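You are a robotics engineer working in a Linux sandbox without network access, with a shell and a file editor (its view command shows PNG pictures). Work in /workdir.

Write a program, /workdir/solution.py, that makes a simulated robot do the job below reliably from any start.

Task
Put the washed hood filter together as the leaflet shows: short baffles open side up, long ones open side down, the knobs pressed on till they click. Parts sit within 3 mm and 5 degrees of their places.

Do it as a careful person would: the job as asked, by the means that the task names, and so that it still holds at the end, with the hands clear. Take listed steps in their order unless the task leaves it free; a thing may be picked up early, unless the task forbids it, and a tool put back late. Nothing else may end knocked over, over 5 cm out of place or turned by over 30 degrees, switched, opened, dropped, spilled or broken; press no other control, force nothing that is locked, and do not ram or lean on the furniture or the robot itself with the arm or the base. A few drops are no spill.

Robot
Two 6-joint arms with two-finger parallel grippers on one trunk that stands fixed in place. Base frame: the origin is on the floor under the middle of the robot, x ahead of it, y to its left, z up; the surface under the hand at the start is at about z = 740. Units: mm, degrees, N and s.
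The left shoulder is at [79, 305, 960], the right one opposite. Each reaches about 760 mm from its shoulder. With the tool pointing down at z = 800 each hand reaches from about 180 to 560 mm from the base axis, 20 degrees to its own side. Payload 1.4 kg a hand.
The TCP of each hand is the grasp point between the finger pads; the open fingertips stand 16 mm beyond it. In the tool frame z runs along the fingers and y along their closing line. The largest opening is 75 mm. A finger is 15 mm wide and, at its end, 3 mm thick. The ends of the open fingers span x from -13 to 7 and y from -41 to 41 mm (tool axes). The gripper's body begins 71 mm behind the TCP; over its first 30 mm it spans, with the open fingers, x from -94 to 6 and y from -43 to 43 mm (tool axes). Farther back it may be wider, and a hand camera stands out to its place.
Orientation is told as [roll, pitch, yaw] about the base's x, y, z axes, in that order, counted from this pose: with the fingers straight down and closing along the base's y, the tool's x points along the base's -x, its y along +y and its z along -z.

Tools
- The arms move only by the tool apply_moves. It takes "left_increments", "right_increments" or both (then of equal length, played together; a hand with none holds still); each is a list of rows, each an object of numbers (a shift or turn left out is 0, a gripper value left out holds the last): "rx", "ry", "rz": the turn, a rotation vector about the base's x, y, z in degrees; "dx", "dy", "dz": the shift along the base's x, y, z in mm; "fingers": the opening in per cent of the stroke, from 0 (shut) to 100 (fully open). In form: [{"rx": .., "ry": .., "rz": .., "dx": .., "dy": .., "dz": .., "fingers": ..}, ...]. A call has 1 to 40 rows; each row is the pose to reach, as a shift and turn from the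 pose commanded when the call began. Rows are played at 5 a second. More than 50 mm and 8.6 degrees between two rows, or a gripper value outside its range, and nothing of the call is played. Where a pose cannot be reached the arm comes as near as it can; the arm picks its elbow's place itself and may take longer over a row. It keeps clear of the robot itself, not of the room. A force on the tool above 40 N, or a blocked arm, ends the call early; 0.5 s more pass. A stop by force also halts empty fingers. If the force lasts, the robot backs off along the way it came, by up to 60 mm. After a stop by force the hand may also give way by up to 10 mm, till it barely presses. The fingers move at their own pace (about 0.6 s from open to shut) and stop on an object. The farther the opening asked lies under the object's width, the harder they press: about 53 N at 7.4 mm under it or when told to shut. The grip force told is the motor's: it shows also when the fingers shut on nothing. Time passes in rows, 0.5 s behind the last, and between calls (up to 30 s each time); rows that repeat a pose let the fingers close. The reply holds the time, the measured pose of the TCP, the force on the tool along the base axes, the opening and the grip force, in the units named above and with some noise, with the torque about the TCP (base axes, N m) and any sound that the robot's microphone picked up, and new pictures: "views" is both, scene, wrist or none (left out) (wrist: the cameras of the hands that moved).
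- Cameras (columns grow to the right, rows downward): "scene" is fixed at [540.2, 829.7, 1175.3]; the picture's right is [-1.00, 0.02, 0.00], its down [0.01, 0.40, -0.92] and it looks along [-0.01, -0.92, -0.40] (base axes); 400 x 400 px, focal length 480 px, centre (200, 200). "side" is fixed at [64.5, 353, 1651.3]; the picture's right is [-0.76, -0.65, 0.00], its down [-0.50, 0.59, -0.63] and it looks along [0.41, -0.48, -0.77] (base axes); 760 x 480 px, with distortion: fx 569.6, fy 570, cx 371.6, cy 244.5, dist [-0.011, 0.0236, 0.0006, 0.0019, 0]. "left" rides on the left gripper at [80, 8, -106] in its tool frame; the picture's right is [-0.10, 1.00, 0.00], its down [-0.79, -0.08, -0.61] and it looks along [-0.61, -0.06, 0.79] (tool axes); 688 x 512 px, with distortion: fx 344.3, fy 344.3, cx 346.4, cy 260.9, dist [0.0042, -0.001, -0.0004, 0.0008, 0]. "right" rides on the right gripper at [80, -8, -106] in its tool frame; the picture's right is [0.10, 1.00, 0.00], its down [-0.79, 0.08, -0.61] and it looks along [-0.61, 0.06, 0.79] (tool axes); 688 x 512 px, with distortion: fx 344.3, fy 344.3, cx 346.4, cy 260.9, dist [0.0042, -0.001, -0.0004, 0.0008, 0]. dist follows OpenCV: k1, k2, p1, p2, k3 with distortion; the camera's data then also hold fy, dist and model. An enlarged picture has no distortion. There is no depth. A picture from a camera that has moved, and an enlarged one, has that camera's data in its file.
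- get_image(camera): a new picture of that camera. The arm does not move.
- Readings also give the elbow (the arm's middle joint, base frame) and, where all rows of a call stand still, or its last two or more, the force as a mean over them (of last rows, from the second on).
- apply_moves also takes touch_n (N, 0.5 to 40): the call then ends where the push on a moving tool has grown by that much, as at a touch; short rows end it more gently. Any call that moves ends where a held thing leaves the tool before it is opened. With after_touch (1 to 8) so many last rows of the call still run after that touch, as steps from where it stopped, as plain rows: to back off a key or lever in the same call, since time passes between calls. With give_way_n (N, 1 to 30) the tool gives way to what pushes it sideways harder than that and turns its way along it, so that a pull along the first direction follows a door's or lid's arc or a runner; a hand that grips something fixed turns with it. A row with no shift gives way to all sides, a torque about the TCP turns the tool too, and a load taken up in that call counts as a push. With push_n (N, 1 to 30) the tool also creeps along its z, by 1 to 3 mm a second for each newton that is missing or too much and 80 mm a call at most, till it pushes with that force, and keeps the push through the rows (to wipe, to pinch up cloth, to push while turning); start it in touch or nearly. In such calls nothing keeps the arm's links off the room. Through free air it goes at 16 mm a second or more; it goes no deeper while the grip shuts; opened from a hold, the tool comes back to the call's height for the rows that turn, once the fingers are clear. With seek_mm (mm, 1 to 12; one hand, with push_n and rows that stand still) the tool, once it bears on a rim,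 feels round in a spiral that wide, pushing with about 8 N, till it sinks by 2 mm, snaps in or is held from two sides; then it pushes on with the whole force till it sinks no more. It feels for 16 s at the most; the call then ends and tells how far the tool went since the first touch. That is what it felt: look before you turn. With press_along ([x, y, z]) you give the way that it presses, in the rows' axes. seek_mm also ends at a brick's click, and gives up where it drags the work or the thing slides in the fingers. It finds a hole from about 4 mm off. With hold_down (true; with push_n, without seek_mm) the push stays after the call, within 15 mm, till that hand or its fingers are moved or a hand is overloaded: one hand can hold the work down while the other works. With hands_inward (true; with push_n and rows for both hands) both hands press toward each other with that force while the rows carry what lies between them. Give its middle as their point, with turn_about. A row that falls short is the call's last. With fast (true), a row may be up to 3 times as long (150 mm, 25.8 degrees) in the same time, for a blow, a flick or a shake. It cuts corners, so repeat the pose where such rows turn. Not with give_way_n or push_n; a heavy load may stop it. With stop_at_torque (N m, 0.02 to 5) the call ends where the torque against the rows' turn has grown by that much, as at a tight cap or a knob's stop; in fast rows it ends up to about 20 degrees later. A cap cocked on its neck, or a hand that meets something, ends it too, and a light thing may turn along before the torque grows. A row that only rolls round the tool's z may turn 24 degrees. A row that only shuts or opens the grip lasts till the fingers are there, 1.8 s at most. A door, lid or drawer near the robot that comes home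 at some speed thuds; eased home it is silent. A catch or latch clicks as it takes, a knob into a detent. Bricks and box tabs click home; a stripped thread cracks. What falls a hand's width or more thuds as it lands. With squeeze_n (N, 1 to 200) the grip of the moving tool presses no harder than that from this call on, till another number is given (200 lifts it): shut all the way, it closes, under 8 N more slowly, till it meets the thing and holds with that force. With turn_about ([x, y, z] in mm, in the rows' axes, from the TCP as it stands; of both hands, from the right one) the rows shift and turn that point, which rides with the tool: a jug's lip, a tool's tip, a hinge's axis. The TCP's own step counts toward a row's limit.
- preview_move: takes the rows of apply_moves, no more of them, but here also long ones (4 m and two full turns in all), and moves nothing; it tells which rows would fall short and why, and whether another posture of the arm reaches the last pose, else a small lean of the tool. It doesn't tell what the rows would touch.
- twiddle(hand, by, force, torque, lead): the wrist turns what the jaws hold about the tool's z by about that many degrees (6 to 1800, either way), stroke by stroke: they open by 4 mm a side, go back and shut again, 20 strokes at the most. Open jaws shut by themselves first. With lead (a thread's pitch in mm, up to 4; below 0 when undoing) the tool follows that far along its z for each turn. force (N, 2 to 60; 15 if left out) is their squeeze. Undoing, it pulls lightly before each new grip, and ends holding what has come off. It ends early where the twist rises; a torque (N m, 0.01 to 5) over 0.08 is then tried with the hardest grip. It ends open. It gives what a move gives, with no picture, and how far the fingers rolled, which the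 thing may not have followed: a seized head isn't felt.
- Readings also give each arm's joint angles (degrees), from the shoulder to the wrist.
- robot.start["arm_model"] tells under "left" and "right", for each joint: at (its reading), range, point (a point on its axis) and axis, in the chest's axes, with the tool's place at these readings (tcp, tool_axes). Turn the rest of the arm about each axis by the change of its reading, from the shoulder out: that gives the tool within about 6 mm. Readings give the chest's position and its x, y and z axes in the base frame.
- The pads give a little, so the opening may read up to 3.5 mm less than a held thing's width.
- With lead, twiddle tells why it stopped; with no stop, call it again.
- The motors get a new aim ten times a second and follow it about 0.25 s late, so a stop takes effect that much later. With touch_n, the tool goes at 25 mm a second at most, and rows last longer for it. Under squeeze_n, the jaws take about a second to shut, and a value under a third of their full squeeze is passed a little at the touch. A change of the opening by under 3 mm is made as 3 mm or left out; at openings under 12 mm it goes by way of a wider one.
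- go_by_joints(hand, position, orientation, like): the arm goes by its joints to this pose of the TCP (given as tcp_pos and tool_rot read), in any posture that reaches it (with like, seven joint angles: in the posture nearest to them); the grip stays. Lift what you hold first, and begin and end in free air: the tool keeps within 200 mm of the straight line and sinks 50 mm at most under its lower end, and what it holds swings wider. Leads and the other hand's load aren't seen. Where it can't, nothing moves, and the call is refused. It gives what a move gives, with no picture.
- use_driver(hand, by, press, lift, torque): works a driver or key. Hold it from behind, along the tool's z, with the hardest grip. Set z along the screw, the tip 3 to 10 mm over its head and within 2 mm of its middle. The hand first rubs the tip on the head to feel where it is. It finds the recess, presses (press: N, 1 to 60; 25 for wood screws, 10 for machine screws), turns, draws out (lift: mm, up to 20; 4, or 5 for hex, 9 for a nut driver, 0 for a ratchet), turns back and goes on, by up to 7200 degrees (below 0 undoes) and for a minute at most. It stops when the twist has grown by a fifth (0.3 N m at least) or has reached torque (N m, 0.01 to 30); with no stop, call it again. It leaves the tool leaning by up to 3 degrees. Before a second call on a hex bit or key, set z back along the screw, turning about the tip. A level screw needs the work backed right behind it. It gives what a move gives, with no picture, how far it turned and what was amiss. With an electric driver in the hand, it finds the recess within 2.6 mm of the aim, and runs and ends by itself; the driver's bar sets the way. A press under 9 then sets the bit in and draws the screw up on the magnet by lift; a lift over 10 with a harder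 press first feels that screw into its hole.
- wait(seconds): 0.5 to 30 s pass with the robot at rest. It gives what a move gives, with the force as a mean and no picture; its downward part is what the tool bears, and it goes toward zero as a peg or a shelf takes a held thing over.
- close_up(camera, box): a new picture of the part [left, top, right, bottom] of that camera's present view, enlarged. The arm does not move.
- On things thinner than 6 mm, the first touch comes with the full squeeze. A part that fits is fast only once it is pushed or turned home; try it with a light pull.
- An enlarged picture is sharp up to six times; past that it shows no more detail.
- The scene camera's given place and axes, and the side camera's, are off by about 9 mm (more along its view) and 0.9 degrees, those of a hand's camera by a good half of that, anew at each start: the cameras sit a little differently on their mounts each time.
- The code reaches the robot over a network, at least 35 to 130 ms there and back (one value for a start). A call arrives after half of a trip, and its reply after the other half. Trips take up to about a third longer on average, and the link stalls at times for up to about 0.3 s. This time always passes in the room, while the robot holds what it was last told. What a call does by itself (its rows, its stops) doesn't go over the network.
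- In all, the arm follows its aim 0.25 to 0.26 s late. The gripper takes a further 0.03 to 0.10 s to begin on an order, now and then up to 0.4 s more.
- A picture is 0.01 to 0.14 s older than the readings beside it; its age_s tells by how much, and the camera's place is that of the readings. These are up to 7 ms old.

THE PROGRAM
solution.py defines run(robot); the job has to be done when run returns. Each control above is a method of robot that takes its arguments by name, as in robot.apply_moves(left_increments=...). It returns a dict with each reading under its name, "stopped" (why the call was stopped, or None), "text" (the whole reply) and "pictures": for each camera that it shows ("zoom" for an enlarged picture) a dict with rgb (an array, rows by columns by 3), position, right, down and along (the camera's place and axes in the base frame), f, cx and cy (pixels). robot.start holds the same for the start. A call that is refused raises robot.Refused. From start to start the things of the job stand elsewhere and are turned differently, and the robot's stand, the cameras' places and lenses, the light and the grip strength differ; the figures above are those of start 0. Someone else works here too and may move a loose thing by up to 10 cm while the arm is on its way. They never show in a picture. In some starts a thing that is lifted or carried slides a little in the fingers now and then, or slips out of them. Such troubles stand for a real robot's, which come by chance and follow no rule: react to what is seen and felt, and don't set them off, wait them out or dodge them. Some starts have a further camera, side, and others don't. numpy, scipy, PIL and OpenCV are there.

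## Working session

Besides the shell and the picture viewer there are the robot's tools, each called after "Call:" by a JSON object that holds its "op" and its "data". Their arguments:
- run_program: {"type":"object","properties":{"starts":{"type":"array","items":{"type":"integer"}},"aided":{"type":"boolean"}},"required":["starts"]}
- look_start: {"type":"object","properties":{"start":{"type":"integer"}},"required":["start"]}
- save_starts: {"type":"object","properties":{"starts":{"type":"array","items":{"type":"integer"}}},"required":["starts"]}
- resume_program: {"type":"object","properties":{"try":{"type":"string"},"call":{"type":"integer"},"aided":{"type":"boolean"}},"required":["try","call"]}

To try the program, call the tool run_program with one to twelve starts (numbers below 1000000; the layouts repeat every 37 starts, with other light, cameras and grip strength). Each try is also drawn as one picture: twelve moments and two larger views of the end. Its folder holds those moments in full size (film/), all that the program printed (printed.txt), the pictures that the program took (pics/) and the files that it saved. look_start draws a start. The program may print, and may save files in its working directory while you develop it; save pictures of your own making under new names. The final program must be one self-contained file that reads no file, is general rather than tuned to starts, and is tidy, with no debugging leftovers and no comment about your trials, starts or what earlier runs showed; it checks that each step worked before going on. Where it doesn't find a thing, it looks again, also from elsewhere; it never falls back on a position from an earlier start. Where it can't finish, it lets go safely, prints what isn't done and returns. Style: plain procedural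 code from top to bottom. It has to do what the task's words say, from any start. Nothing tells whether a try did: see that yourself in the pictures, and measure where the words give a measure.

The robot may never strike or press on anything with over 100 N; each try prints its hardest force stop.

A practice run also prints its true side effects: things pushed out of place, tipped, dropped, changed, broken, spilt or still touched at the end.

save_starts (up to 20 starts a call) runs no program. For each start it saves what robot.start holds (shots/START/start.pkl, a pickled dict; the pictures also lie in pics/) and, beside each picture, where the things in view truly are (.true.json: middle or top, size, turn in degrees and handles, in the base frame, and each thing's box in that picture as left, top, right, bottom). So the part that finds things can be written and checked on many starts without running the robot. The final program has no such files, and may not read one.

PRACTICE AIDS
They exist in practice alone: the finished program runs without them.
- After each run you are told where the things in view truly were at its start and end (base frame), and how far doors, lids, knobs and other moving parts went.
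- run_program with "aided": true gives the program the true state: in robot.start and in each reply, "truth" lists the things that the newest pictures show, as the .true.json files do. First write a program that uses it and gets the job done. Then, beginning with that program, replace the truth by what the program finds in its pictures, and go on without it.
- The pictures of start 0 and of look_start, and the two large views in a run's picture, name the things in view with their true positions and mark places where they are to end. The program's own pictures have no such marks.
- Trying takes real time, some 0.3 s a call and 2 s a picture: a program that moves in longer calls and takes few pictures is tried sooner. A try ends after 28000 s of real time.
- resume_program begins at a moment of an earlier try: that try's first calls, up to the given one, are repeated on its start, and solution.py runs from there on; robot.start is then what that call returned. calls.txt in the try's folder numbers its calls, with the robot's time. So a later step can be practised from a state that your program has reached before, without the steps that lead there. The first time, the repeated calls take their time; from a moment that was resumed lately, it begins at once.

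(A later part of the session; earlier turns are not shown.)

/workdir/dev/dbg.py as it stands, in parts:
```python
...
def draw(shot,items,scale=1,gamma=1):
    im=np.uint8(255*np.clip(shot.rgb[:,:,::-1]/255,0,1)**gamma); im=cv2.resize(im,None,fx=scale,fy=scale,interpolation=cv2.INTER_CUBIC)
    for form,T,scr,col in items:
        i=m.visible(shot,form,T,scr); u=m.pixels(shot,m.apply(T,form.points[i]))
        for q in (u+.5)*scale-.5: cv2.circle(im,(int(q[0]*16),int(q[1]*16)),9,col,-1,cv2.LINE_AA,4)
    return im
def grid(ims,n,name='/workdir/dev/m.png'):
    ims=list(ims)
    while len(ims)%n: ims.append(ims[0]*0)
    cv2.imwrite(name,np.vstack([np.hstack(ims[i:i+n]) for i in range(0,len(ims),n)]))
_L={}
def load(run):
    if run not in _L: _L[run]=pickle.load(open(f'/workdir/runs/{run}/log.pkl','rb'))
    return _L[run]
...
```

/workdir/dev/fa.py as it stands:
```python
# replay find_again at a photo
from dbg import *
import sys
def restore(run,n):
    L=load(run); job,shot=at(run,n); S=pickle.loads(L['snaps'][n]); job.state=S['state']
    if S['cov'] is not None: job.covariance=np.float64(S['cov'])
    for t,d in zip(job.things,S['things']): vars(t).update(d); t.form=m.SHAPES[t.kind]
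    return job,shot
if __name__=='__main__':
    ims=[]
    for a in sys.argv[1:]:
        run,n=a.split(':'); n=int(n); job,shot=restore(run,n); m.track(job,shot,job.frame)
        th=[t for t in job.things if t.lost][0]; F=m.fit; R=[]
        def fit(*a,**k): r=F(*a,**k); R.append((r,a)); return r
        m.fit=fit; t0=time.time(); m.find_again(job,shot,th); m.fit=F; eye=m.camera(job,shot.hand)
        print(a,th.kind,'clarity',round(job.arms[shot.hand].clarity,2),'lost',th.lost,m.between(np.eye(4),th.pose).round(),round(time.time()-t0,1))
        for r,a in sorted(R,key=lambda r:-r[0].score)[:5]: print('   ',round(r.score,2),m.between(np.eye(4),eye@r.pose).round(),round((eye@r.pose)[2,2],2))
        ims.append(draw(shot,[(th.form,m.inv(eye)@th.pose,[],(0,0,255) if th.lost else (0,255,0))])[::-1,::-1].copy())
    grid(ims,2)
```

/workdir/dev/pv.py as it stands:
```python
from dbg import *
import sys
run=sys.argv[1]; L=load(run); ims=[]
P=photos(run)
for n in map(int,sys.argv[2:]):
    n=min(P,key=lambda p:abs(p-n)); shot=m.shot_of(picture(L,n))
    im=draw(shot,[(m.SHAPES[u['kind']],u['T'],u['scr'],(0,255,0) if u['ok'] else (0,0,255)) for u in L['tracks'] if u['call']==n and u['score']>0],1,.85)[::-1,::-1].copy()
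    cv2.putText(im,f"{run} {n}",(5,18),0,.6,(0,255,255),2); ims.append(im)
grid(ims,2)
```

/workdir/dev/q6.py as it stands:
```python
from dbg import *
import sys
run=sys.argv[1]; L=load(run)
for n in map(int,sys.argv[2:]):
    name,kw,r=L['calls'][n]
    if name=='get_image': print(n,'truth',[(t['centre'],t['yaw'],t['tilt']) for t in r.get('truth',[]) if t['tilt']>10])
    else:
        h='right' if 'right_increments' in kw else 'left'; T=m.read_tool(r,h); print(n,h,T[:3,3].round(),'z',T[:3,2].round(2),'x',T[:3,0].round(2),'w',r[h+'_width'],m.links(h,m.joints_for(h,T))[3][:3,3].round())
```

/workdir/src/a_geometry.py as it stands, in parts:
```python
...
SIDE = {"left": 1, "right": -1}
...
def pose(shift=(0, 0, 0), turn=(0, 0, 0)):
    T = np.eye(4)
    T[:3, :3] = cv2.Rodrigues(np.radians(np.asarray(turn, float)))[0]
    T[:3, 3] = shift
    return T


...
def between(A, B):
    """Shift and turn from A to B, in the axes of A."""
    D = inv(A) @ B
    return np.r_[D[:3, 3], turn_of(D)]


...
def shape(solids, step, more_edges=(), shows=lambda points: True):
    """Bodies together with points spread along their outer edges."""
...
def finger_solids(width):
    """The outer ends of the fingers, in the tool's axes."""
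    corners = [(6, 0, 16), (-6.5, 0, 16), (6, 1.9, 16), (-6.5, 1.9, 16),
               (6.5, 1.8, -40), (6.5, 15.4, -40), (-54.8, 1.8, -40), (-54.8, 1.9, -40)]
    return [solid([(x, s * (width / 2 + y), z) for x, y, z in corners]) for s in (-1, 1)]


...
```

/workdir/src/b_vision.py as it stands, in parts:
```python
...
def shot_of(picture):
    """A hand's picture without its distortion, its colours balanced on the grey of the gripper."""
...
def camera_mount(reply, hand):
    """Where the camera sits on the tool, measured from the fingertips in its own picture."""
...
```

Call:
{"op": "run_program", "data": {"starts": [39,41,43,47,49,52,54,83], "aided": true}}

```text
start 39: the program did not end by itself; ended at 848 s after 502 calls; force stops 0; side effects: none; picture: runs/025_start39/film.png
truly, at the start (base frame, mm): filter frame middle [538.0, 91.0, 763.0], turned -91.0 degrees; short baffle middle [341.0, 449.0, 750.0], turned 4.0 degrees; short baffle middle [403.0, 456.0, 750.0], turned 2.0 degrees; short baffle middle [466.0, 454.0, 750.0], turned 4.0 degrees; short baffle middle [529.0, 461.0, 750.0], turned 2.0 degrees; short baffle middle [592.0, 460.0, 750.0], turned 4.0 degrees; long baffle middle [453.0, -269.0, 750.0], turned -3.0 degrees; long baffle middle [516.0, -267.0, 750.0], turned -1.0 degrees; long baffle middle [579.0, -274.0, 750.0], turned -3.0 degrees; long baffle middle [642.0, -272.0, 750.0], turned -1.0 degrees; clamp bar middle [308.0, 133.0, 762.0], turned -89.0 degrees; clamp bar middle [356.0, 134.0, 762.0], turned -89.0 degrees; black snap knob middle [393.0, -183.0, 754.0], turned -92.0 degrees; black snap knob middle [391.0, -237.0, 754.0], turned -92.0 degrees; black snap knob middle [389.0, -291.0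, 754.0], turned -92.0 degrees; black snap knob middle [387.0, -345.0, 754.0], turned -92.0 degrees
truly, at the end (base frame, mm): filter frame middle [538.0, 91.0, 763.0], turned -91.0 degrees; short baffle middle [536.0, -13.0, 754.0], turned -91.0 degrees; short baffle middle [538.0, 39.0, 754.0], turned -91.0 degrees; short baffle middle [539.0, 90.0, 754.0], turned -91.0 degrees; short baffle middle [540.0, 142.0, 754.0], turned -91.0 degrees; short baffle middle [542.0, 195.0, 754.0], turned 88.0 degrees; long baffle middle [540.0, 168.0, 760.0], turned -91.0 degrees; long baffle middle [539.0, 117.0, 760.0], turned -91.0 degrees; long baffle middle [538.0, 65.0, 760.0], turned -92.0 degrees; long baffle middle [536.0, 12.0, 760.0], turned -91.0 degrees; clamp bar middle [627.0, 88.0, 785.0], turned -91.0 degrees; clamp bar middle [450.0, 94.0, 785.0], turned -91.0 degrees; black snap knob middle [368.0, -86.0, 750.0], turned -15.0 degrees; black snap knob middle [623.0, -43.0, 784.0], turned -123.0 degrees; black snap knob middle [453.0, 225.0, 784.0], turned -79.0 degrees; black snap knob middle [630.0, 221.0, 784.0], turned -33.0 degrees

start 41: the program ran to its end; ended at 887 s after 501 calls; force stops 0; side effects: none; picture: runs/025_start41/film.png
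truly, at the start (base frame, mm): filter frame middle [525.0, -35.0, 763.0], turned -90.0 degrees; short baffle middle [390.0, 302.0, 750.0], turned 4.0 degrees; short baffle middle [453.0, 309.0, 750.0], turned 2.0 degrees; short baffle middle [516.0, 308.0, 750.0], turned 4.0 degrees; short baffle middle [579.0, 315.0, 750.0], turned 2.0 degrees; short baffle middle [642.0, 313.0, 750.0], turned 4.0 degrees; long baffle middle [424.0, -374.0, 750.0], turned -5.0 degrees; long baffle middle [488.0, -375.0, 750.0], turned -3.0 degrees; long baffle middle [550.0, -384.0, 750.0], turned -5.0 degrees; long baffle middle [613.0, -385.0, 750.0], turned -3.0 degrees; clamp bar middle [299.0, -54.0, 762.0], turned -88.0 degrees; clamp bar middle [347.0, -52.0, 762.0], turned -88.0 degrees; black snap knob middle [368.0, -287.0, 754.0], turned -94.0 degrees; black snap knob middle [364.0, -341.0, 754.0], turned -94.0 degrees; black snap knob middle [360.0, -395.0, 754.0], turned -94.0 degrees; black snap knob middle [356.0, -448.0, 754.0], turned -94.0 degrees
truly, at the end (base frame, mm): filter frame middle [526.0, -35.0, 763.0], turned -90.0 degrees; short baffle middle [525.0, -139.0, 754.0], turned 90.0 degrees; short baffle middle [526.0, -87.0, 754.0], turned 90.0 degrees; short baffle middle [526.0, -35.0, 754.0], turned 90.0 degrees; short baffle middle [526.0, 17.0, 754.0], turned -90.0 degrees; short baffle middle [525.0, 69.0, 754.0], turned -90.0 degrees; long baffle middle [525.0, 43.0, 760.0], turned 90.0 degrees; long baffle middle [525.0, -8.0, 760.0], turned 90.0 degrees; long baffle middle [526.0, -61.0, 760.0], turned 90.0 degrees; long baffle middle [525.0, -113.0, 760.0], turned 90.0 degrees; clamp bar middle [614.0, -35.0, 785.0], turned -90.0 degrees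; clamp bar middle [437.0, -34.0, 785.0], turned -90.0 degrees; black snap knob middle [437.0, -167.0, 784.0], turned -78.0 degrees; black snap knob middle [614.0, -167.0, 784.0], turned -86.0 degrees; black snap knob middle [437.0, 97.0, 784.0], turned -78.0 degrees; black snap knob middle [614.0, 97.0, 784.0], turned -18.0 degrees
The filter is assembled.
res +++++++++++++++ calls 497 real 1994 in calls 1581 cpu 268

start 43: the program ran to its end; ended at 829 s after 511 calls; force stops 0; side effects: none; picture: runs/025_start43/film.png
truly, at the start (base frame, mm): filter frame middle [531.0, 44.0, 763.0], turned -87.0 degrees; short baffle middle [336.0, 425.0, 750.0], turned -5.0 degrees; short baffle middle [400.0, 422.0, 750.0], turned -7.0 degrees; short baffle middle [462.0, 411.0, 750.0], turned -5.0 degrees; short baffle middle [525.0, 409.0, 750.0], turned -7.0 degrees; short baffle middle [587.0, 398.0, 750.0], turned -5.0 degrees; long baffle middle [370.0, -307.0, 750.0], turned -4.0 degrees; long baffle middle [433.0, -306.0, 750.0], turned -2.0 degrees; long baffle middle [496.0, -313.0, 750.0], turned -4.0 degrees; long baffle middle [559.0, -312.0, 750.0], turned -2.0 degrees; clamp bar middle [317.0, 57.0, 762.0], turned -89.0 degrees; clamp bar middle [365.0, 58.0, 762.0], turned -89.0 degrees; black snap knob middle [311.0, -221.0, 754.0], turned -93.0 degrees; black snap knob middle [308.0, -275.0, 754.0], turned -93.0 degrees; black snap knob middle [306.0, -329.0, 754.0], turned -93.0 degrees; black snap knob middle [303.0, -383.0, 754.0], turned -93.0 degrees
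truly, at the end (base frame, mm): filter frame middle [531.0, 44.0, 763.0], turned -87.0 degrees; short baffle middle [537.0, -60.0, 754.0], turned -87.0 degrees; short baffle middle [535.0, -8.0, 754.0], turned -87.0 degrees; short baffle middle [531.0, 44.0, 754.0], turned -87.0 degrees; short baffle middle [529.0, 95.0, 754.0], turned -87.0 degrees; short baffle middle [527.0, 148.0, 754.0], turned 93.0 degrees; long baffle middle [527.0, 121.0, 760.0], turned -87.0 degrees; long baffle middle [529.0, 69.0, 760.0], turned -87.0 degrees; long baffle middle [533.0, 18.0, 760.0], turned -87.0 degrees; long baffle middle [536.0, -35.0, 760.0], turned 93.0 degrees; clamp bar middle [619.0, 49.0, 785.0], turned -87.0 degrees; clamp bar middle [444.0, 39.0, 785.0], turned -87.0 degrees; black snap knob middle [450.0, -93.0, 784.0], turned -136.0 degrees; black snap knob middle [627.0, -84.0, 784.0], turned -150.0 degrees; black snap knob middle [436.0, 171.0, 784.0], turned -104.0 degrees; black snap knob middle [613.0, 180.0, 784.0], turned -72.0 degrees
The filter is assembled.
res +++++++++++++++ calls 506 real 1984 in calls 1589 cpu 219

start 47: the program ran to its end; ended at 1680 s after 715 calls; force stops 0; side effects: none; picture: runs/025_start47/film.png
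truly, at the start (base frame, mm): filter frame middle [548.0, 40.0, 763.0], turned -91.0 degrees; short baffle middle [378.0, 388.0, 750.0], turned 1.0 degrees; short baffle middle [441.0, 392.0, 750.0], turned -1.0 degrees; short baffle middle [504.0, 388.0, 750.0], turned 1.0 degrees; short baffle middle [567.0, 392.0, 750.0], turned -1.0 degrees; short baffle middle [630.0, 388.0, 750.0], turned 1.0 degrees; long baffle middle [381.0, -295.0, 750.0], turned 0.0 degrees; long baffle middle [444.0, -290.0, 750.0], turned 2.0 degrees; long baffle middle [507.0, -293.0, 750.0], turned 0.0 degrees; long baffle middle [570.0, -288.0, 750.0], turned 2.0 degrees; clamp bar middle [299.0, 59.0, 762.0], turned -94.0 degrees; clamp bar middle [347.0, 55.0, 762.0], turned -94.0 degrees; black snap knob middle [316.0, -213.0, 754.0], turned -89.0 degrees; black snap knob middle [317.0, -267.0, 754.0], turned -89.0 degrees; black snap knob middle [318.0, -321.0, 754.0], turned -89.0 degrees; black snap knob middle [319.0, -375.0, 754.0], turned -89.0 degrees
truly, at the end (base frame, mm): filter frame middle [548.0, 39.0, 763.0], turned -91.0 degrees; short baffle middle [545.0, -64.0, 754.0], turned -91.0 degrees; short baffle middle [547.0, -12.0, 754.0], turned -91.0 degrees; short baffle middle [549.0, 39.0, 754.0], turned -91.0 degrees; short baffle middle [550.0, 91.0, 754.0], turned -91.0 degrees; short baffle middle [551.0, 144.0, 754.0], turned -92.0 degrees; long baffle middle [549.0, 117.0, 760.0], turned 89.0 degrees; long baffle middle [549.0, 65.0, 760.0], turned 89.0 degrees; long baffle middle [548.0, 14.0, 760.0], turned 88.0 degrees; long baffle middle [546.0, -38.0, 760.0], turned 89.0 degrees; clamp bar middle [637.0, 38.0, 785.0], turned -91.0 degrees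; clamp bar middle [459.0, 42.0, 785.0], turned -92.0 degrees; black snap knob middle [640.0, 169.0, 784.0], turned -47.0 degrees; black snap knob middle [463.0, 174.0, 784.0], turned -47.0 degrees; black snap knob middle [633.0, -95.0, 784.0], turned 0.0 degrees; black snap knob middle [456.0, -90.0, 784.0], turned -39.0 degrees
The filter is assembled.
res +++++++++++++++++ calls 709 real 3738 in calls 2835 cpu 694

start 49: the program ran to its end; ended at 1144 s after 537 calls; force stops 0; side effects: none; picture: runs/025_start49/film.png
truly, at the start (base frame, mm): filter frame middle [548.0, 109.0, 763.0], turned -91.0 degrees; short baffle middle [363.0, 441.0, 750.0], turned 1.0 degrees; short baffle middle [426.0, 445.0, 750.0], turned -1.0 degrees; short baffle middle [489.0, 441.0, 750.0], turned 1.0 degrees; short baffle middle [552.0, 444.0, 750.0], turned -1.0 degrees; short baffle middle [615.0, 440.0, 750.0], turned 1.0 degrees; long baffle middle [388.0, -248.0, 750.0], turned -6.0 degrees; long baffle middle [451.0, -250.0, 750.0], turned -4.0 degrees; long baffle middle [513.0, -260.0, 750.0], turned -6.0 degrees; long baffle middle [576.0, -261.0, 750.0], turned -4.0 degrees; clamp bar middle [307.0, 118.0, 762.0], turned -85.0 degrees; clamp bar middle [355.0, 122.0, 762.0], turned -85.0 degrees; black snap knob middle [332.0, -160.0, 754.0], turned -95.0 degrees; black snap knob middle [327.0, -214.0, 754.0], turned -95.0 degrees; black snap knob middle [323.0, -268.0, 754.0], turned -95.0 degrees; black snap knob middle [318.0, -322.0, 754.0], turned -95.0 degrees
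truly, at the end (base frame, mm): filter frame middle [548.0, 109.0, 763.0], turned -91.0 degrees; short baffle middle [547.0, 6.0, 754.0], turned -91.0 degrees; short baffle middle [549.0, 57.0, 754.0], turned -91.0 degrees; short baffle middle [548.0, 109.0, 754.0], turned -91.0 degrees; short baffle middle [548.0, 161.0, 754.0], turned -91.0 degrees; short baffle middle [549.0, 213.0, 754.0], turned -91.0 degrees; long baffle middle [549.0, 187.0, 760.0], turned 89.0 degrees; long baffle middle [549.0, 135.0, 760.0], turned -90.0 degrees; long baffle middle [549.0, 83.0, 760.0], turned -90.0 degrees; long baffle middle [548.0, 32.0, 760.0], turned -91.0 degrees; clamp bar middle [636.0, 109.0, 785.0], turned -91.0 degrees; clamp bar middle [459.0, 110.0, 785.0], turned -91.0 degrees; black snap knob middle [458.0, -22.0, 784.0], turned -94.0 degrees; black snap knob middle [635.0, -24.0, 784.0], turned 72.0 degrees; black snap knob middle [461.0, 242.0, 784.0], turned -50.0 degrees; black snap knob middle [638.0, 240.0, 784.0], turned -50.0 degrees
The filter is assembled.
res +++++++++++++++ calls 534 real 2433 in calls 1851 cpu 403

start 52: the program ran to its end; ended at 1042 s after 347 calls; force stops 0; side effects: filter bar0 on the floor; picture: runs/025_start52/film.png
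truly, at the start (base frame, mm): filter frame middle [524.0, 114.0, 763.0], turned -88.0 degrees; short baffle middle [335.0, 435.0, 750.0], turned 5.0 degrees; short baffle middle [397.0, 443.0, 750.0], turned 3.0 degrees; short baffle middle [461.0, 443.0, 750.0], turned 5.0 degrees; short baffle middle [523.0, 451.0, 750.0], turned 3.0 degrees; short baffle middle [586.0, 452.0, 750.0], turned 5.0 degrees; long baffle middle [387.0, -265.0, 750.0], turned 9.0 degrees; long baffle middle [448.0, -250.0, 750.0], turned 11.0 degrees; long baffle middle [511.0, -242.0, 750.0], turned 9.0 degrees; long baffle middle [572.0, -227.0, 750.0], turned 11.0 degrees; clamp bar middle [297.0, 115.0, 762.0], turned -90.0 degrees; clamp bar middle [345.0, 115.0, 762.0], turned -90.0 degrees; black snap knob middle [310.0, -194.0, 754.0], turned -80.0 degrees; black snap knob middle [320.0, -247.0, 754.0], turned -80.0 degrees; black snap knob middle [329.0, -301.0, 754.0], turned -80.0 degrees; black snap knob middle [339.0, -354.0, 754.0], turned -80.0 degrees
truly, at the end (base frame, mm): filter frame middle [524.0, 114.0, 763.0], turned -88.0 degrees; short baffle middle [527.0, 10.0, 754.0], turned -88.0 degrees; short baffle middle [527.0, 62.0, 754.0], turned -88.0 degrees; short baffle middle [525.0, 113.0, 754.0], turned -88.0 degrees; short baffle middle [523.0, 165.0, 754.0], turned -88.0 degrees; short baffle middle [521.0, 217.0, 754.0], turned 92.0 degrees; long baffle middle [521.0, 191.0, 760.0], turned 92.0 degrees; long baffle middle [524.0, 139.0, 760.0], turned 92.0 degrees; long baffle middle [524.0, 87.0, 760.0], turned 92.0 degrees; long baffle middle [526.0, 36.0, 760.0], turned 92.0 degrees; clamp bar middle [-225.0, 272.0, 6.0], turned 72.0 degrees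; clamp bar middle [345.0, 115.0, 762.0], turned -90.0 degrees; black snap knob middle [310.0, -194.0, 754.0], turned -80.0 degrees; black snap knob middle [320.0, -247.0, 754.0], turned -80.0 degrees; black snap knob middle [329.0, -300.0, 754.0], turned -80.0 degrees; black snap knob middle [339.0, -354.0, 754.0], turned -80.0 degrees
*a,**k)
  File "solution.py", line 1549, in fill
    if thing.lost and not search(job, thing, thing.pose[:3, 3]):
                          ~~~~~~^^^^^^^^^^^^^^^^^^^^^^^^^^^^^^^
  File "/workdir/dev/wrap.py", line 33, in g
    r=f(*a,**k)
  File "solution.py", line 1630, in search
    r=_search(job,thing,near,*a); job.views=-999
  File "solution.py", line 1270, in search
    shot = look_at(job, hand, point)
  File "solution.py", line 1635, in look_at
    if job.views>14: raise SystemError('search too long')
                     ^^^^^^^^^^^^^^^^^^^^^^^^^^^^^^^^^^^^
SystemError: search too long

res +++++++++ calls 344 real 2238 in calls 1466 cpu 536

start 54: the program ran to its end; ended at 1079 s after 394 calls; force stops 0; side effects: filter bar1 is still touched; picture: runs/025_start54/film.png
truly, at the start (base frame, mm): filter frame middle [526.0, 146.0, 763.0], turned -89.0 degrees; short baffle middle [335.0, 474.0, 750.0], turned 10.0 degrees; short baffle middle [396.0, 487.0, 750.0], turned 8.0 degrees; short baffle middle [459.0, 493.0, 750.0], turned 10.0 degrees; short baffle middle [521.0, 507.0, 750.0], turned 8.0 degrees; short baffle middle [584.0, 512.0, 750.0], turned 10.0 degrees; long baffle middle [410.0, -203.0, 750.0], turned -3.0 degrees; long baffle middle [473.0, -201.0, 750.0], turned -1.0 degrees; long baffle middle [536.0, -206.0, 750.0], turned -3.0 degrees; long baffle middle [599.0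, -204.0, 750.0], turned -1.0 degrees; clamp bar middle [294.0, 144.0, 762.0], turned -92.0 degrees; clamp bar middle [342.0, 142.0, 762.0], turned -92.0 degrees; black snap knob middle [349.0, -118.0, 754.0], turned -92.0 degrees; black snap knob middle [348.0, -172.0, 754.0], turned -92.0 degrees; black snap knob middle [347.0, -226.0, 754.0], turned -92.0 degrees; black snap knob middle [345.0, -280.0, 754.0], turned -92.0 degrees
truly, at the end (base frame, mm): filter frame middle [526.0, 146.0, 763.0], turned -89.0 degrees; short baffle middle [527.0, 42.0, 754.0], turned -89.0 degrees; short baffle middle [528.0, 94.0, 754.0], turned -89.0 degrees; short baffle middle [527.0, 146.0, 754.0], turned -89.0 degrees; short baffle middle [526.0, 198.0, 754.0], turned -89.0 degrees; short baffle middle [525.0, 250.0, 754.0], turned -89.0 degrees; long baffle middle [525.0, 224.0, 760.0], turned 91.0 degrees; long baffle middle [527.0, 172.0, 760.0], turned 91.0 degrees; long baffle middle [527.0, 121.0, 760.0], turned -89.0 degrees; long baffle middle [527.0, 68.0, 760.0], turned -89.0 degrees; clamp bar middle [615.0, 148.0, 785.0], turned -89.0 degrees; clamp bar middle [267.0, 158.0, 818.0], turned -38.0 degrees; black snap knob middle [349.0, -118.0, 754.0], turned -92.0 degrees; black snap knob middle [348.0, -172.0, 754.0], turned -92.0 degrees; black snap knob middle [347.0, -226.0, 754.0], turned -92.0 degrees; black snap knob middle [345.0, -280.0, 754.0], turned -92.0 degrees
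*a,**k)
  File "solution.py", line 1549, in fill
    if thing.lost and not search(job, thing, thing.pose[:3, 3]):
                          ~~~~~~^^^^^^^^^^^^^^^^^^^^^^^^^^^^^^^
  File "/workdir/dev/wrap.py", line 33, in g
    r=f(*a,**k)
  File "solution.py", line 1630, in search
    r=_search(job,thing,near,*a); job.views=-999
  File "solution.py", line 1270, in search
    shot = look_at(job, hand, point)
  File "solution.py", line 1635, in look_at
    if job.views>14: raise SystemError('search too long')
                     ^^^^^^^^^^^^^^^^^^^^^^^^^^^^^^^^^^^^
SystemError: search too long

res ++++++++++ calls 390 real 2370 in calls 1620 cpu 555

start 83: the program ran to its end; ended at 943 s after 336 calls; force stops 0; side effects: none; picture: runs/025_start83/film.png
truly, at the start (base frame, mm): filter frame middle [564.0, 42.0, 763.0], turned -90.0 degrees; short baffle middle [485.0, 417.0, 750.0], turned -3.0 degrees; short baffle middle [548.0, 417.0, 750.0], turned -5.0 degrees; short baffle middle [611.0, 408.0, 750.0], turned -3.0 degrees; short baffle middle [674.0, 408.0, 750.0], turned -5.0 degrees; short baffle middle [737.0, 400.0, 750.0], turned -3.0 degrees; long baffle middle [461.0, -301.0, 750.0], turned -13.0 degrees; long baffle middle [524.0, -310.0, 750.0], turned -11.0 degrees; long baffle middle [585.0, -327.0, 750.0], turned -13.0 degrees; long baffle middle [647.0, -335.0, 750.0], turned -11.0 degrees; clamp bar middle [350.0, 74.0, 762.0], turned -91.0 degrees; clamp bar middle [398.0, 73.0, 762.0], turned -91.0 degrees; black snap knob middle [417.0, -207.0, 754.0], turned -102.0 degrees; black snap knob middle [406.0, -260.0, 754.0], turned -102.0 degrees; black snap knob middle [395.0, -313.0, 754.0], turned -102.0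 degrees; black snap knob middle [384.0, -365.0, 754.0], turned -102.0 degrees
truly, at the end (base frame, mm): filter frame middle [564.0, 42.0, 763.0], turned -90.0 degrees; short baffle middle [565.0, -61.0, 754.0], turned -90.0 degrees; short baffle middle [565.0, -10.0, 754.0], turned -90.0 degrees; short baffle middle [564.0, 43.0, 754.0], turned -90.0 degrees; short baffle middle [583.0, 419.0, 750.0], turned -6.0 degrees; short baffle middle [737.0, 400.0, 750.0], turned -3.0 degrees; long baffle middle [461.0, -301.0, 750.0], turned -13.0 degrees; long baffle middle [524.0, -310.0, 750.0], turned -11.0 degrees; long baffle middle [585.0, -327.0, 750.0], turned -13.0 degrees; long baffle middle [647.0, -335.0, 750.0], turned -11.0 degrees; clamp bar middle [350.0, 74.0, 762.0], turned -91.0 degrees; clamp bar middle [398.0, 73.0, 762.0], turned -91.0 degrees; black snap knob middle [417.0, -207.0, 754.0], turned -102.0 degrees; black snap knob middle [406.0, -260.0, 754.0], turned -102.0 degrees; black snap knob middle [395.0, -313.0, 754.0], turned -102.0 degrees; black snap knob middle [384.0, -365.0, 754.0], turned -102.0 degrees
Stopped because a short baffle could not be brought to its place. Not in place: short baffle, short baffle, long baffle, long baffle, long baffle, long baffle, clamp bar, clamp bar, knob, knob, knob, knob.
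res +++- calls 336 real 2023 in calls 1295 cpu 506
```

```bash
cd /workdir/runs; ls 025_start39; cat 025_start39/printed.txt | tail -5; grep -vE "#[0-9]+|settle" 025_start39/trace.txt | tail -22 | cut -c1-170; tail -3 025_start39/calls.txt; echo; echo 83; awk '$1>=95' 025_start83/trace.txt | grep -vE "#[0-9]+|settle|force \[" | cut -c1-150 | head -70
```

```text
calls.txt
film
film.png
pics
printed.txt
solution.py
trace.txt
 460 FILL knob [  88.7 -132.2   28.2] t=790
 460  pick right knob13 at [ 381.5 -238.8  744. ] up=1.00 g=[-2.2 -3.7 19.5] z=[ 3.1  5.3 -7.9] price 1.3
 468   picked True w=20.6
 468  put_in knob13 to [  88.7 -132.2   28.2]
 473    lined True [ 0.1 -0.7  2.5  0.1  0.2 -0.1] sd [1.  0.2 0.3 0.7 0.7 0. ]
 477     force [ 0  0 -4] at [603.3 -50.  799.3] off [-1.1  0.4 -3. ] F=[4.1, 1.1, 4.4]
 478     force [ 0  0 -4] at [607.7 -49.  797.8] off [-0.6 -0.4 -1.5] F=[-4.9, -2.9, 3.0]
 479     force [ 0  0 -4] at [610.  -47.8 791.8] off [-2.2 -1.  -6. ] F=[-4.4, -2.4, 3.1]
 480     force [ 0  0 -8] at [609.4 -47.6 790. ] off [-0.6  0.2 -1.8] F=[2.2, 1.0, 11.2]
 481    TEXT heard: snap
 481     force [  0   0 -12] at [608.6 -47.8 788. ] off [-0.8 -0.1 -2. ] F=[0.3, -0.3, 14.5]
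 482     force [0 0 0] at [609.9 -47.4 792. ] off [1.3 0.4 4.1] F=[-2.8, -1.1, -0.9]
 482    pressed True [2.2 1.6 1.2] F=[-2.8, -1.1, -0.9]
 484   put [  88.7 -132.2   28.2   -0.     0.    30. ] lost=False holder=frame
 484 FILL knob [ -88.7 -132.2   28.2] t=821
 484  pick right knob12 at [ 383.7 -184.7  744.1] up=1.00 g=[-2.3 -0.6 20.6] z=[ 3.3  0.9 -9.4] price 0.3
 493   picked True w=20.4
 493  put_in knob12 to [ -88.7 -132.2   28.2]
 493    INJECT row 15 of 15
 494    STOP injected: the held thing left the tool
 494   put [ -89.7 -132.6   53.5   -0.3   -0.2   29.9] lost=False holder=right
 494  SEARCH knob12 near [435.9 -41.8 797.8]
500 838.8 s get_image
501 847.4 s apply_moves
502 847.6 s get_image

83
  99  SEARCH short1 near [565.4 402.  744. ]
 103   FOUND True [611.8 396.7 743.8   1.8  -1.4 -94.1]
 103  pick left short1 at [611.8 396.7 743.8] up=1.00 g=[  7.1 -16.2  20.4] z=[-6.4  0.  -7.7] price 7.0
 107     TRIM left [ 0.   1.5 -1.8  1.1 -0.1  0.4]
 108     TRIM left [-0.   1.8 -1.8  1.8 -0.1  0. ]
 110     TRIM left [-0.   1.3 -1.8  1.3  0.  -0.1]
 111     TRIM left [ 0.2  1.3 -1.8  0.6 -0.4  0. ]
 112     TRIM left [ 0.1  1.1 -1.8  1.2 -0.5  0.2]
 113   picked True w=0.7
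 113  put_in short1 to [0.  0.  3.5]
 114     TRIM left [ 0.1  1.3 -1.8  1.   0.   0.2]
 121    lined True [ 0.2  0.3  1.9 -0.1  0.1 -0.1] sd [0.5 0.2 0.3 0.2 0.2 0.2]
 122    lowered True [ 0.1 -0.1  1.1] F=[-0.3, 0.0, 0.3]
 125   put [-0.2 -0.3  4.9 -4.8 -0.4  0. ] lost=False holder=frame
 125 FILL short [ 0.  52.1  3.5] t=261
 125  drag left short2 at [672.  395.1 744.1] by [-99.4  10.6  -0. ] price 5.9
 130  SEARCH short2 near [672.  396.5 744. ]
 134   FOUND True [674.5 393.5 743.1  -0.8  -2.2  84.5]
 134  drag left short2 at [674.5 393.5 743.1] by [-99.5   9.7  -0. ] price 5.8
 140     TRIM left [-0.1  0.6 -1.8  1.4  0.2 -0.2]
 146  SEARCH short2 near [567.2 406.  743.3]
 150   FOUND True [675.6 392.7 742.4   2.5  -0.9 -95.5]
 150  drag left short2 at [675.6 392.7 742.4] by [-99.5   9.7  -0. ] price 5.8
 160  SEARCH short2 near [569.2 404.9 742.8]
 168   FOUND True [674.  395.2 742.7   1.6  -2.  -96.5]
 168  drag left short2 at [674.  395.2 742.7] by [-99.3  11.4  -0. ] price 5.8
 179  SEARCH short2 near [568.9 406.4 742.3]
 183   FOUND True [675.  392.6 743.1   2.3  -1.1 -95.5]
 183  drag left short2 at [675.  392.6 743.1] by [-99.5   9.5  -0. ] price 5.8
 195  SEARCH short2 near [568.4 405.2 742.8]
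 199   FOUND True [675.1 391.7 743.    2.4  -1.3 -95.7]
 199  drag left short2 at [675.1 391.7 743. ] by [-99.4   9.9  -0. ] price 5.8
 210  SEARCH short2 near [568.8 405.4 742.8]
 214   FOUND True [675.6 391.4 743.5   2.4  -1.3 -95.9]
 214  drag left short2 at [675.6 391.4 743.5] by [-99.4  10.2  -0. ] price 5.8
 226  SEARCH short2 near [567.9 405.  742.1]
 230   FOUND True [676.5 390.7 742.5   2.5  -1.  -95.5]
 230  drag left short2 at [676.5 390.7 742.5] by [-99.5   9.6  -0. ] price 5.8
 240  SEARCH short2 near [568.9 403.5 742.4]
 244   FOUND True [663.5 393.  760.  -19.4  21.2 -95.6]
 244  pick left short2 at [663.5 393.  760. ] up=0.90 g=[  0.  -15.4  10.6] z=[-0.   9.7 -2.6] price 7.4
 255   picked False w=23.9
 255  SEARCH short2 near [657.  388.8 763.2]
 259   FOUND True [676.1 394.1 742.8   1.5  -2.2 -96.6]
 259  drag left short2 at [676.1 394.1 742.8] by [-99.3  11.4  -0. ] price 5.8
 271  SEARCH short2 near [571.4 405.1 742.6]
 275   FOUND True [660.3 393.1 762.5 -21.9  24.  -95. ]
 275  pick left short2 at [660.3 393.1 762.5] up=0.88 g=[ -0.  -16.    6.4] z=[ 0. 10. -0.] price 6.6
 286   picked False w=23.9
 286  SEARCH short2 near [670.7 390.9 752.2]
 290   FOUND True [675.7 391.4 743.2  -1.2  -2.8  84.5]
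 290  drag left short2 at [675.7 391.4 743.2] by [-99.4   9.6  -0. ] price 5.7
 302  SEARCH short2 near [568.1 402.5 743.4]
 306   FOUND True [683.4 390.3 740.9  18.9  17.7  81.2]
 306  drag left short2 at [683.4 390.3 740.9] by [-99.2  12.9  -0. ] price 14.7
 317     TRIM left [ 0.1  0.3 -0.2  1.8  0.2  0.3]
 319  SEARCH short2 near [593.  403.9 738.2]
 323   FOUND True [582.7 405.  744.7   2.2  -1.6 -96.6]
 323  pick left short2 at [582.7 405.  744.7] up=1.00 g=[ 28.8 -16.2  21.3] z=[-3.4  0.  -9.4] price 1.0
 335   picked False w=13.0
```

```bash
cd /workdir/runs; ls -l --time-style=full-iso 025_start39 025_start41 | cut -c24-; ls -lt --time-style=full-iso 025_start39/pics | head -3; tail -8 025_start39/trace.txt; free -m; cat /sys/fs/cgroup/memory.max /sys/fs/cgroup/memory.peak /sys/fs/cgroup/memory.events 2>/dev/null; dmesg 2>/dev/null | tail -3; df -h /workdir | tail -1; du -sh /workdir/runs
```

```text
t   11622 1970-01-01 00:00:00.000000000 +0000 calls.txt
t    4096 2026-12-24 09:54:25.591154302 +0000 film
t 1125456 1970-01-01 00:00:00.000000000 +0000 film.png
t   12288 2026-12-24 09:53:14.731151712 +0000 pics
t       0 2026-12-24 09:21:15.822275976 +0000 printed.txt
t   78456 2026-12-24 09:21:15.306591587 +0000 solution.py
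t   34508 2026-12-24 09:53:15.043151723 +0000 trace.txt



t    11588 1970-01-01 00:00:00.000000000 +0000 calls.txt
t     4096 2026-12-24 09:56:25.875158698 +0000 film
t  1269021 1970-01-01 00:00:00.000000000 +0000 film.png
t 96650533 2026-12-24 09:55:30.355156669 +0000 log.pkl
t    12288 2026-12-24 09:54:37.720768724 +0000 pics
t       87 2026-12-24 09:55:30.211156663 +0000 printed.txt
t    78456 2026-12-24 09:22:13.545269946 +0000 solution.py
t    35102 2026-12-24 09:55:26.575156531 +0000 trace.txt
total 65968
-rw-r--r-- 1 agent agent    274 1970-01-01 00:00:00.000000000 +0000 000_left.json
-rw-r--r-- 1 agent agent 470033 1970-01-01 00:00:00.000000000 +0000 000_left.png
 493   picked True w=20.4
 493  put_in knob12 to [ -88.7 -132.2   28.2]
 493    INJECT row 15 of 15
 494    STOP injected: the held thing left the tool
 494   put [ -89.7 -132.6   53.5   -0.3   -0.2   29.9] lost=False holder=right
 494  SEARCH knob12 near [435.9 -41.8 797.8]
 496      #291 r frame0 ok 0.64 [-0.3  1.8  0.1  0.2  0.1  0.1]
 498      #292 r frame0 ok 0.61 [ 1.5 -1.8 -0.3  0.  -0.  -0.1]
               total        used        free      shared  buff/cache   available
Mem:            3984         348        3602          13         267        3635
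Swap:              0           0           0
/dev/vda        252G   11G   71G  14% /
8.8G	/workdir/runs
```

```bash
cd /workdir/dev; cat ds.py | head -30; grep -n "def photos" -A25 dbg.py; cd ../runs; awk '$1<=26' 025_start83/trace.txt | grep -E "frame0|SURVEY" | cut -c1-220; awk '$1>=100 && $1<=160' 025_start83/trace.txt | grep -E "#|settle" | cut -c1-110 | head -60
```

```text
# build the data set of search pictures: ds.py RUNPREFIX..
from dbg import *
from fa import restore
import glob,re,os,sys,copy,dbg
N={'frame':'filter frame','short':'short baffle','long':'long baffle','bar':'clamp bar','knob':'black snap knob'}
os.makedirs('cases',exist_ok=True)
for f in sorted(sum([glob.glob(f'../runs/{p}*/trace.txt') for p in sys.argv[1:]],[])):
    run=f.split('/')[2]; T=open(f).read().splitlines()
    if not any('SEARCH' in l and 'frame' not in l for l in T): continue
    L=load(run); a=None; prev='moved'
    for l in T+['9999 FOUND']:
        if 'STOP' in l and ('left' in l): prev='drop'
        if ' SEARCH' in l[:14]: a=(int(l[:4]),l.split()[2])
        if 'FOUND' in l and a:
            b=int(l[:4])
            for n in [n for n in photos(run) if a[0]<n<=b][:4] if not a[1].startswith('frame') else []:
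                job,shot=restore(run,n); i=int(re.sub(r'\D','',a[1])); th=job.things[i]
                if th.pose is None: continue
                for t in job.things:
                    for k,v in dict(match=np.inf,fast=False).items(): vars(t).setdefault(k,v)
                others=[m.middle(m.where(job,t),t) for t in m.known(job) if t.kind==th.kind]
                tr=[t for t in L['calls'][n][2].get('truth',[]) if t['name']==N[th.kind] and all(m.norm(o-t['centre'])>9 for o in others)]
                tr=min(tr,key=lambda t:m.norm(th.pose[:3,3]-t['centre']),default=None)
                j=copy.copy(job); j.things=[m.Record(**{k:v for k,v in vars(t).items() if k!='form'}) for t in job.things]; j.frame=j.things[0]; j.reply={k:v for k,v in job.reply.items() if k!='pictures'}
                ft=[t for c in L['calls'][:n+1] for t in c[2].get('truth',[]) if t['name']==N['frame']][-1:]
                if tr and ft:
                    F=job.frame.pose; a0=(m.heading(F)-ft[0]['yaw']-90+90)%180-90; R=m.spin(z=a0); c=m.apply(R,np.subtract(tr['centre'],ft[0]['centre']))+F[:3,3]+(0,0,19); tr=dict(tr,centre=c.round(),yaw=round(tr['yaw']+a0))
                pickle.dump(dict(job=j,pic=L['calls'][n][2]['pictures'],hand=shot.hand,i=i,truth=tr,why=prev),open(f'cases/{run}_{n}.pkl','wb'))
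                print(run,n,prev,a[1],tr and (tr['centre'],tr['yaw'],tr['tilt']))
            a=None; prev='moved'
52:def photos(run): return [n for n,c in enumerate(load(run)['calls']) if c[0]=='get_image']
   0  SEARCH frame0 near [550   0]
   3      #0 l frame0 ok 0.57 new
   5      #1 l frame0 NO 0.31 [-2.6 -6.1 -3.3 -0.4  0.7 -0. ]
   7      #2 l frame0 ok 0.56 [ 2.4 -8.5  9.7 -0.7 -0.2 -0.1]
   9      #9 l frame0 ok 0.50 [-12.4 -12.3   0.3  -0.7   1.2  -0. ]
  11      #13 l frame0 ok 0.55 [-0.8 -0.9 -0.5 -0.1  0.1 -0.2]
  13      #17 l frame0 ok 0.55 [-2.   0.5 -2.3 -0.2  0.3 -0.2]
  16      #21 r frame0 ok 0.70 [18.  21.3  1.9  0.3 -0.6  3.2]
  18      #22 r frame0 ok 0.71 [ 2.1  4.   1.9  0.9  0.3 -0.1]
  20      #23 r frame0 ok 0.70 [ 0.5 -3.7  2.  -0.1 -0.   0.4]
  22      #27 r frame0 ok 0.69 [-0.5  1.7 -6.8 -0.4  0.3  0.1]
  24      #32 r frame0 ok 0.70 [-0.8  1.4  0.2  0.1 -0.1  0.3]
  26      #38 r frame0 ok 0.70 [-0.1 -0.8  0.6 -0.  -0.1  0.1]
  26 SURVEY 0 f[557.  31.] s[609. 396.] s[672. 395.] s[548. 406.] s[485. 408.] s[734. 385.] l[ 508. -320.] l[ 446. -310.] l[ 568. -339.] l[ 630. -349.] b[343.  68.] b[391.  65.] k[ 379. -320.] k[ 391. -268.] k[ 367. -373
 101      #75 l frame0 ok 0.55 [-0.7  1.  -0.1 -0.1  0.4 -0. ]
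 103      #76 l frame0 ok 0.55 [-1.4 -2.1 -0.5 -0.   0.3 -0.4]
 105      #78 l short1 ok 0.52 [-3.2  1.8 -2.2 -5.6  0.4 -0.2]
 108     settle n=3 [-22.7  -0.   -7.5]
 109      #80 l short1 ok 0.51 [ 0.7  0.8  0.4  2.9 -0.7 -0.1]
 112     settle n=3 [-7.9 -0.7 -1.9]
 115      #81 l frame0 ok 0.61 [ 0.3  0.3 -0.1  0.  -0.2 -0. ]
 115      #82 l short1* ok 0.61 [ 5.2 -4.7 -0.3 -0.3  0.2  0.1]
 117     settle n=2 [ 1.7 -0.6  2.3]
 118      #83 l frame0 ok 0.62 [ 1.4  2.1  0.6 -0.1 -0.   0.3]
 118      #84 l short1* ok 0.66 [ 2.5 -0.7 -0.8 -0.1  0.4 -0.4]
 120     settle n=2 [-1.  -0.6 -0.8]
 121      #85 l frame0 ok 0.60 [-0.8 -1.1 -0.6  0.   0.  -0.2]
 121      #86 l short1* ok 0.68 [ 1.3 -0.4 -0.6 -0.1  0.1 -0.2]
 125      #87 l frame0 ok 0.55 [-0.9 -1.4  0.  -0.   0.  -0.1]
 125      #88 l short1 ok 0.83 [-2.1 -0.3  1.9 -5.6 -0.7  0.1]
 127      #90 l short2 ok 0.69 [ 2.7  0.  -0.8 -0.8 -0.2 -0.1]
 129     settle n=2 [-0.4  0.  -1. ]
 130      #92 l short2 NO 0.36 [ 0.  -0.8 -0.3 -0.5 -0.   0.2]
 132      #93 l frame0 ok 0.53 [-1.5 -0.6  1.4 -0.2 -0.  -0.3]
 134      #94 l frame0 ok 0.53 [ 0.3  1.   0.9 -0.   0.1 -0.1]
 136      #96 l short2 ok 0.69 [ 3.   2.1  0.5  0.8  0.6 -0.3]
 137     settle n=1 [-0.7 -0.1 -0.3]
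 138      #98 l short2 ok 0.43 [ 0.1 -0.  -0.4 -0.2  0.2  0. ]
 141     settle n=3 [1.2 0.6 1.2]
 148      #99 l frame0 ok 0.55 [-0.4  0.3 -0.1  0.1  0.4 -0.2]
 150      #100 l frame0 ok 0.52 [ 0.1 -0.   0.2 -0.1  0.  -0.1]
 152      #102 l short2 ok 0.66 [-2.6 -3.1  0.4 -0.8 -0.8 -0.3]
 153     settle n=1 [-0.4  0.9  0.6]
 154      #104 l short2 ok 0.40 [-0.2  0.2  0.2  0.2 -0.1 -0. ]
 155     settle n=1 [-0.1  0.8  0.9]
```

```bash
cd /workdir/dev; python pv.py 025_start83 136 138 105 109; python q6.py 025_start83 137 139 141 142 143 144 145 146; python - <<'X'
from dbg import *
L=load('025_start83'); job=L['job']
for h in m.HANDS: print(h,job.state[job.arms[h].slot].reshape(5,6).round(1)); print(m.between(m.pose((80,8*m.SIDE[h],-106)),job.arms[h].mount)[:3],job.arms[h].clarity)
X
```

```text
137 left [634. 406. 788.] z [ 0.6  -0.03 -0.8 ] x [-0.79  0.12 -0.6 ] w 72.0 [ 527.  397. 1008.]
139 left [642. 405. 770.] z [ 0.6  -0.04 -0.8 ] x [-0.79  0.11 -0.6 ] w 72.0 [536. 397. 990.]
141 left [648. 406. 774.] z [ 0.6  -0.04 -0.8 ] x [-0.79  0.12 -0.6 ] w 72.0 [540. 398. 993.]
142 left [603. 408. 770.] z [ 0.59 -0.03 -0.8 ] x [-0.8   0.11 -0.59] w 72.0 [497. 399. 991.]
143 left [558. 414. 771.] z [ 0.59 -0.03 -0.8 ] x [-0.8   0.11 -0.59] w 72.0 [453. 403. 991.]
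144 left [534. 415. 772.] z [ 0.6  -0.04 -0.8 ] x [-0.79  0.12 -0.6 ] w 72.0 [428. 405. 991.]
145 left [534. 416. 772.] z [ 0.6  -0.04 -0.8 ] x [-0.79  0.12 -0.6 ] w 72.0 [428. 405. 991.]
146 left [536. 416. 822.] z [ 0.6  -0.04 -0.8 ] x [-0.79  0.12 -0.6 ] w 72.0 [ 429.  405. 1041.]
left [[ -1.7   0.7  -1.1   0.2  -0.7  -0. ]
 [ -0.5   0.3   0.   -0.7  -1.6  -0.9]
 [  0.    0.    0.1  -0.    0.    0. ]
 [  0.    0.    0.   -0.2   0.1   0. ]
 [-10.4   1.2  13.7  -0.5  -0.4  -1.4]]
[-3.05 -1.59 -7.76] 0.5794741240342803
right [[-13.2  -2.    0.7  -0.1  -0.6  -0.2]
 [ -1.3  -0.8   0.6  -0.3  -0.    0.8]
 [  0.    0.1   0.1   0.1  -0.    0. ]
 [  0.   -0.    0.    0.   -0.1   0. ]
 [ -1.1   0.9  -1.4  -0.4   0.6   0.5]]
[-1.21  1.12 -0.32] 0.7029394762106627
```

View /workdir/dev/m.png

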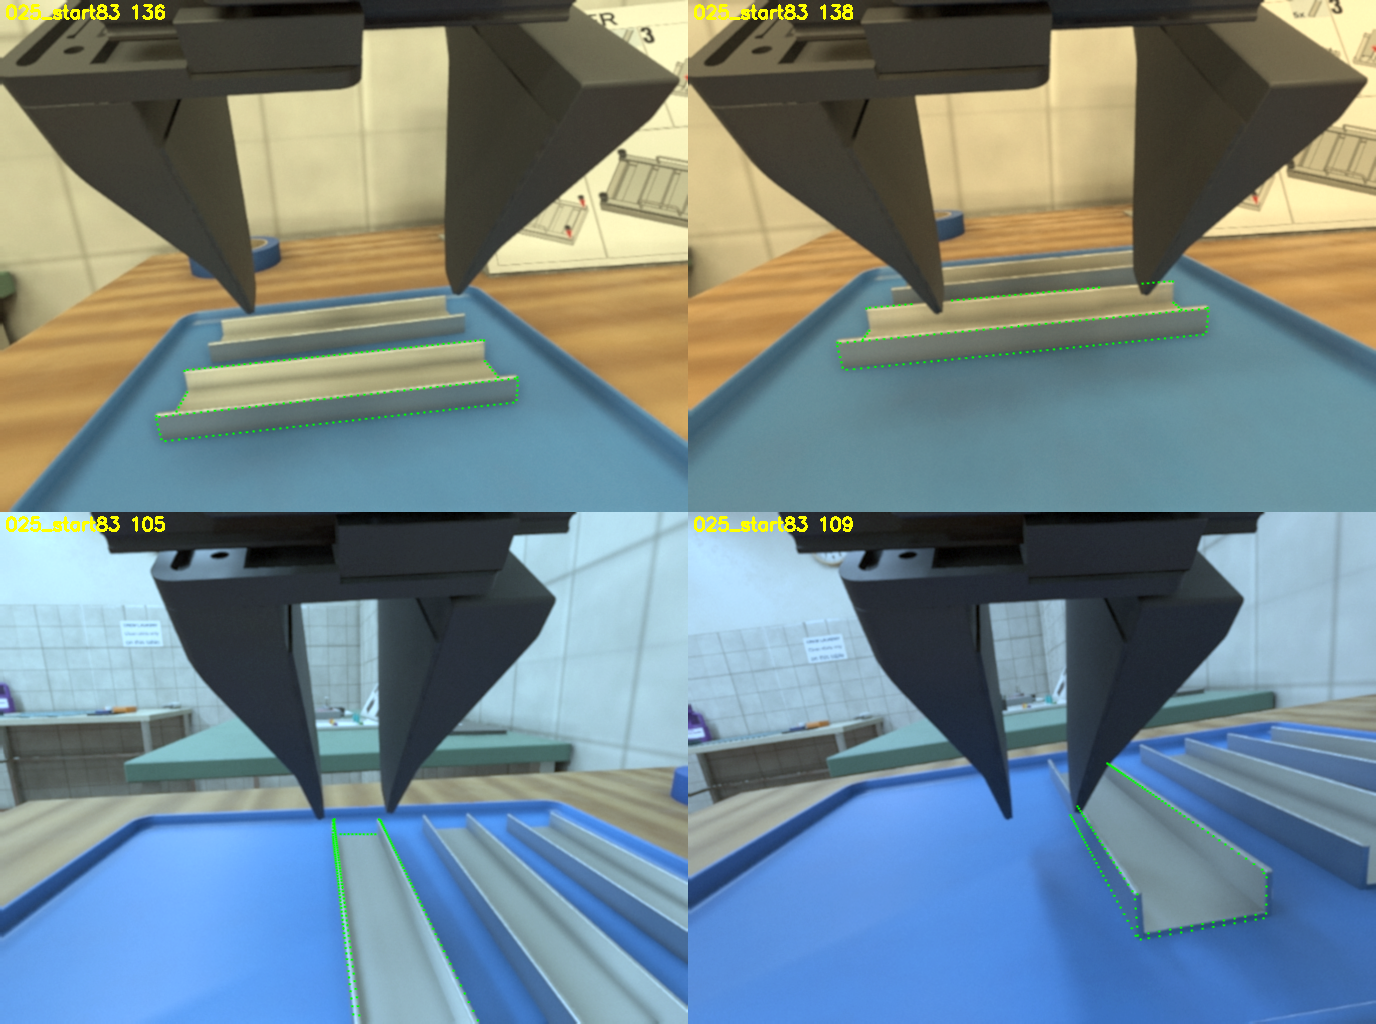

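```bash
cd /workdir/dev; cat > cm.py <<'X'
from dbg import *
import glob,sys,dbg,os
def start_of(run):
    f=f'cases/st_{run}.pkl'
    if not os.path.exists(f):
        L=load(run); pickle.dump(L['calls'][0][2],open(f,'wb')); dbg._L.clear()
    r=pickle.load(open(f,'rb'))
    for p in r['pictures'].values(): p['rgb']=cv2.imdecode(p['rgb'],1)
    return r
if __name__=='__main__':
    ims=[]
    for run in sys.argv[1:]:
        r=start_of(run)
        for h in m.HANDS:
            M=m.camera_mount(r,h); shot=m.shot_of(r['pictures'][h]); tips=m.shape(m.finger_solids(r[h+'_width']),2)
            print(run,h,M[:3,3]-(80,8*m.SIDE[h],-106))
            ims.append(draw(shot,[(tips,m.inv(M),[],(0,255,0))],1,.6)[::-1,::-1][60:360].copy())
    grid(ims,2)
X
python cm.py 025_start83 025_start54; python - <<'X'
from dbg import *
L=load('025_start83'); job=L['job']
for i in (0,2,9,17,38,75,90,104): print(i,L['tracks'][i]['state'][:30].reshape(5,6)[[0,1,4]].ravel().round(1))
X
```

```text
025_start83 left [-3.05 -1.59 -7.76]
025_start83 right [-1.21  1.12 -0.32]
025_start54 left [-0.24 -8.08 -3.09]
025_start54 right [ 2.22  7.01 -2.75]
0 [-0.2  0.1 -1.7  0.   0.1 -0.  -0.1  0.6 -0.  -1.  -0.5 -0.2  0.5  0.1  0.9  1.  -1.  -0.2]
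2 [-0.2 -0.2 -4.   0.1 -0.1 -0.1 -0.7  0.8  1.6 -1.2 -0.5 -0.8  0.5 -0.4  3.2  0.9 -1.  -0.6]
9 [-2.7  4.6 -4.9  0.2 -0.3 -0.1 -0.6  1.   0.7 -2.  -2.  -0.6  0.   2.5  3.2 -0.8 -0.5 -1. ]
17 [-1.3  5.4 -4.8 -0.1 -0.7 -0.2 -1.2  1.   1.  -1.5 -1.5 -0.7 -3.9  4.   7.3 -0.3 -0.  -1.7]
38 [ 3.2  2.5 -3.9 -0.  -1.  -0.  -0.4  0.8  1.1 -1.7 -1.4 -1.  -5.   2.2  8.6 -0.3  0.4 -1.5]
75 [ -0.4   1.8  -2.3   0.2  -0.5  -0.   -0.7   0.4   0.1  -0.7  -1.5  -0.7 -11.6   3.7  12.8  -0.2  -0.2  -1.5]
90 [ -1.2   1.5  -3.1   0.2  -0.5  -0.   -0.6   0.3   0.2  -0.4  -1.5  -0.8 -12.2   3.5  12.   -0.2   0.   -1.6]
104 [ -0.8   1.1  -2.8   0.2  -0.5  -0.   -0.7   0.3   0.2  -0.4  -1.5  -0.8 -11.9   3.6  13.1  -0.3  -0.1  -1.6]
```

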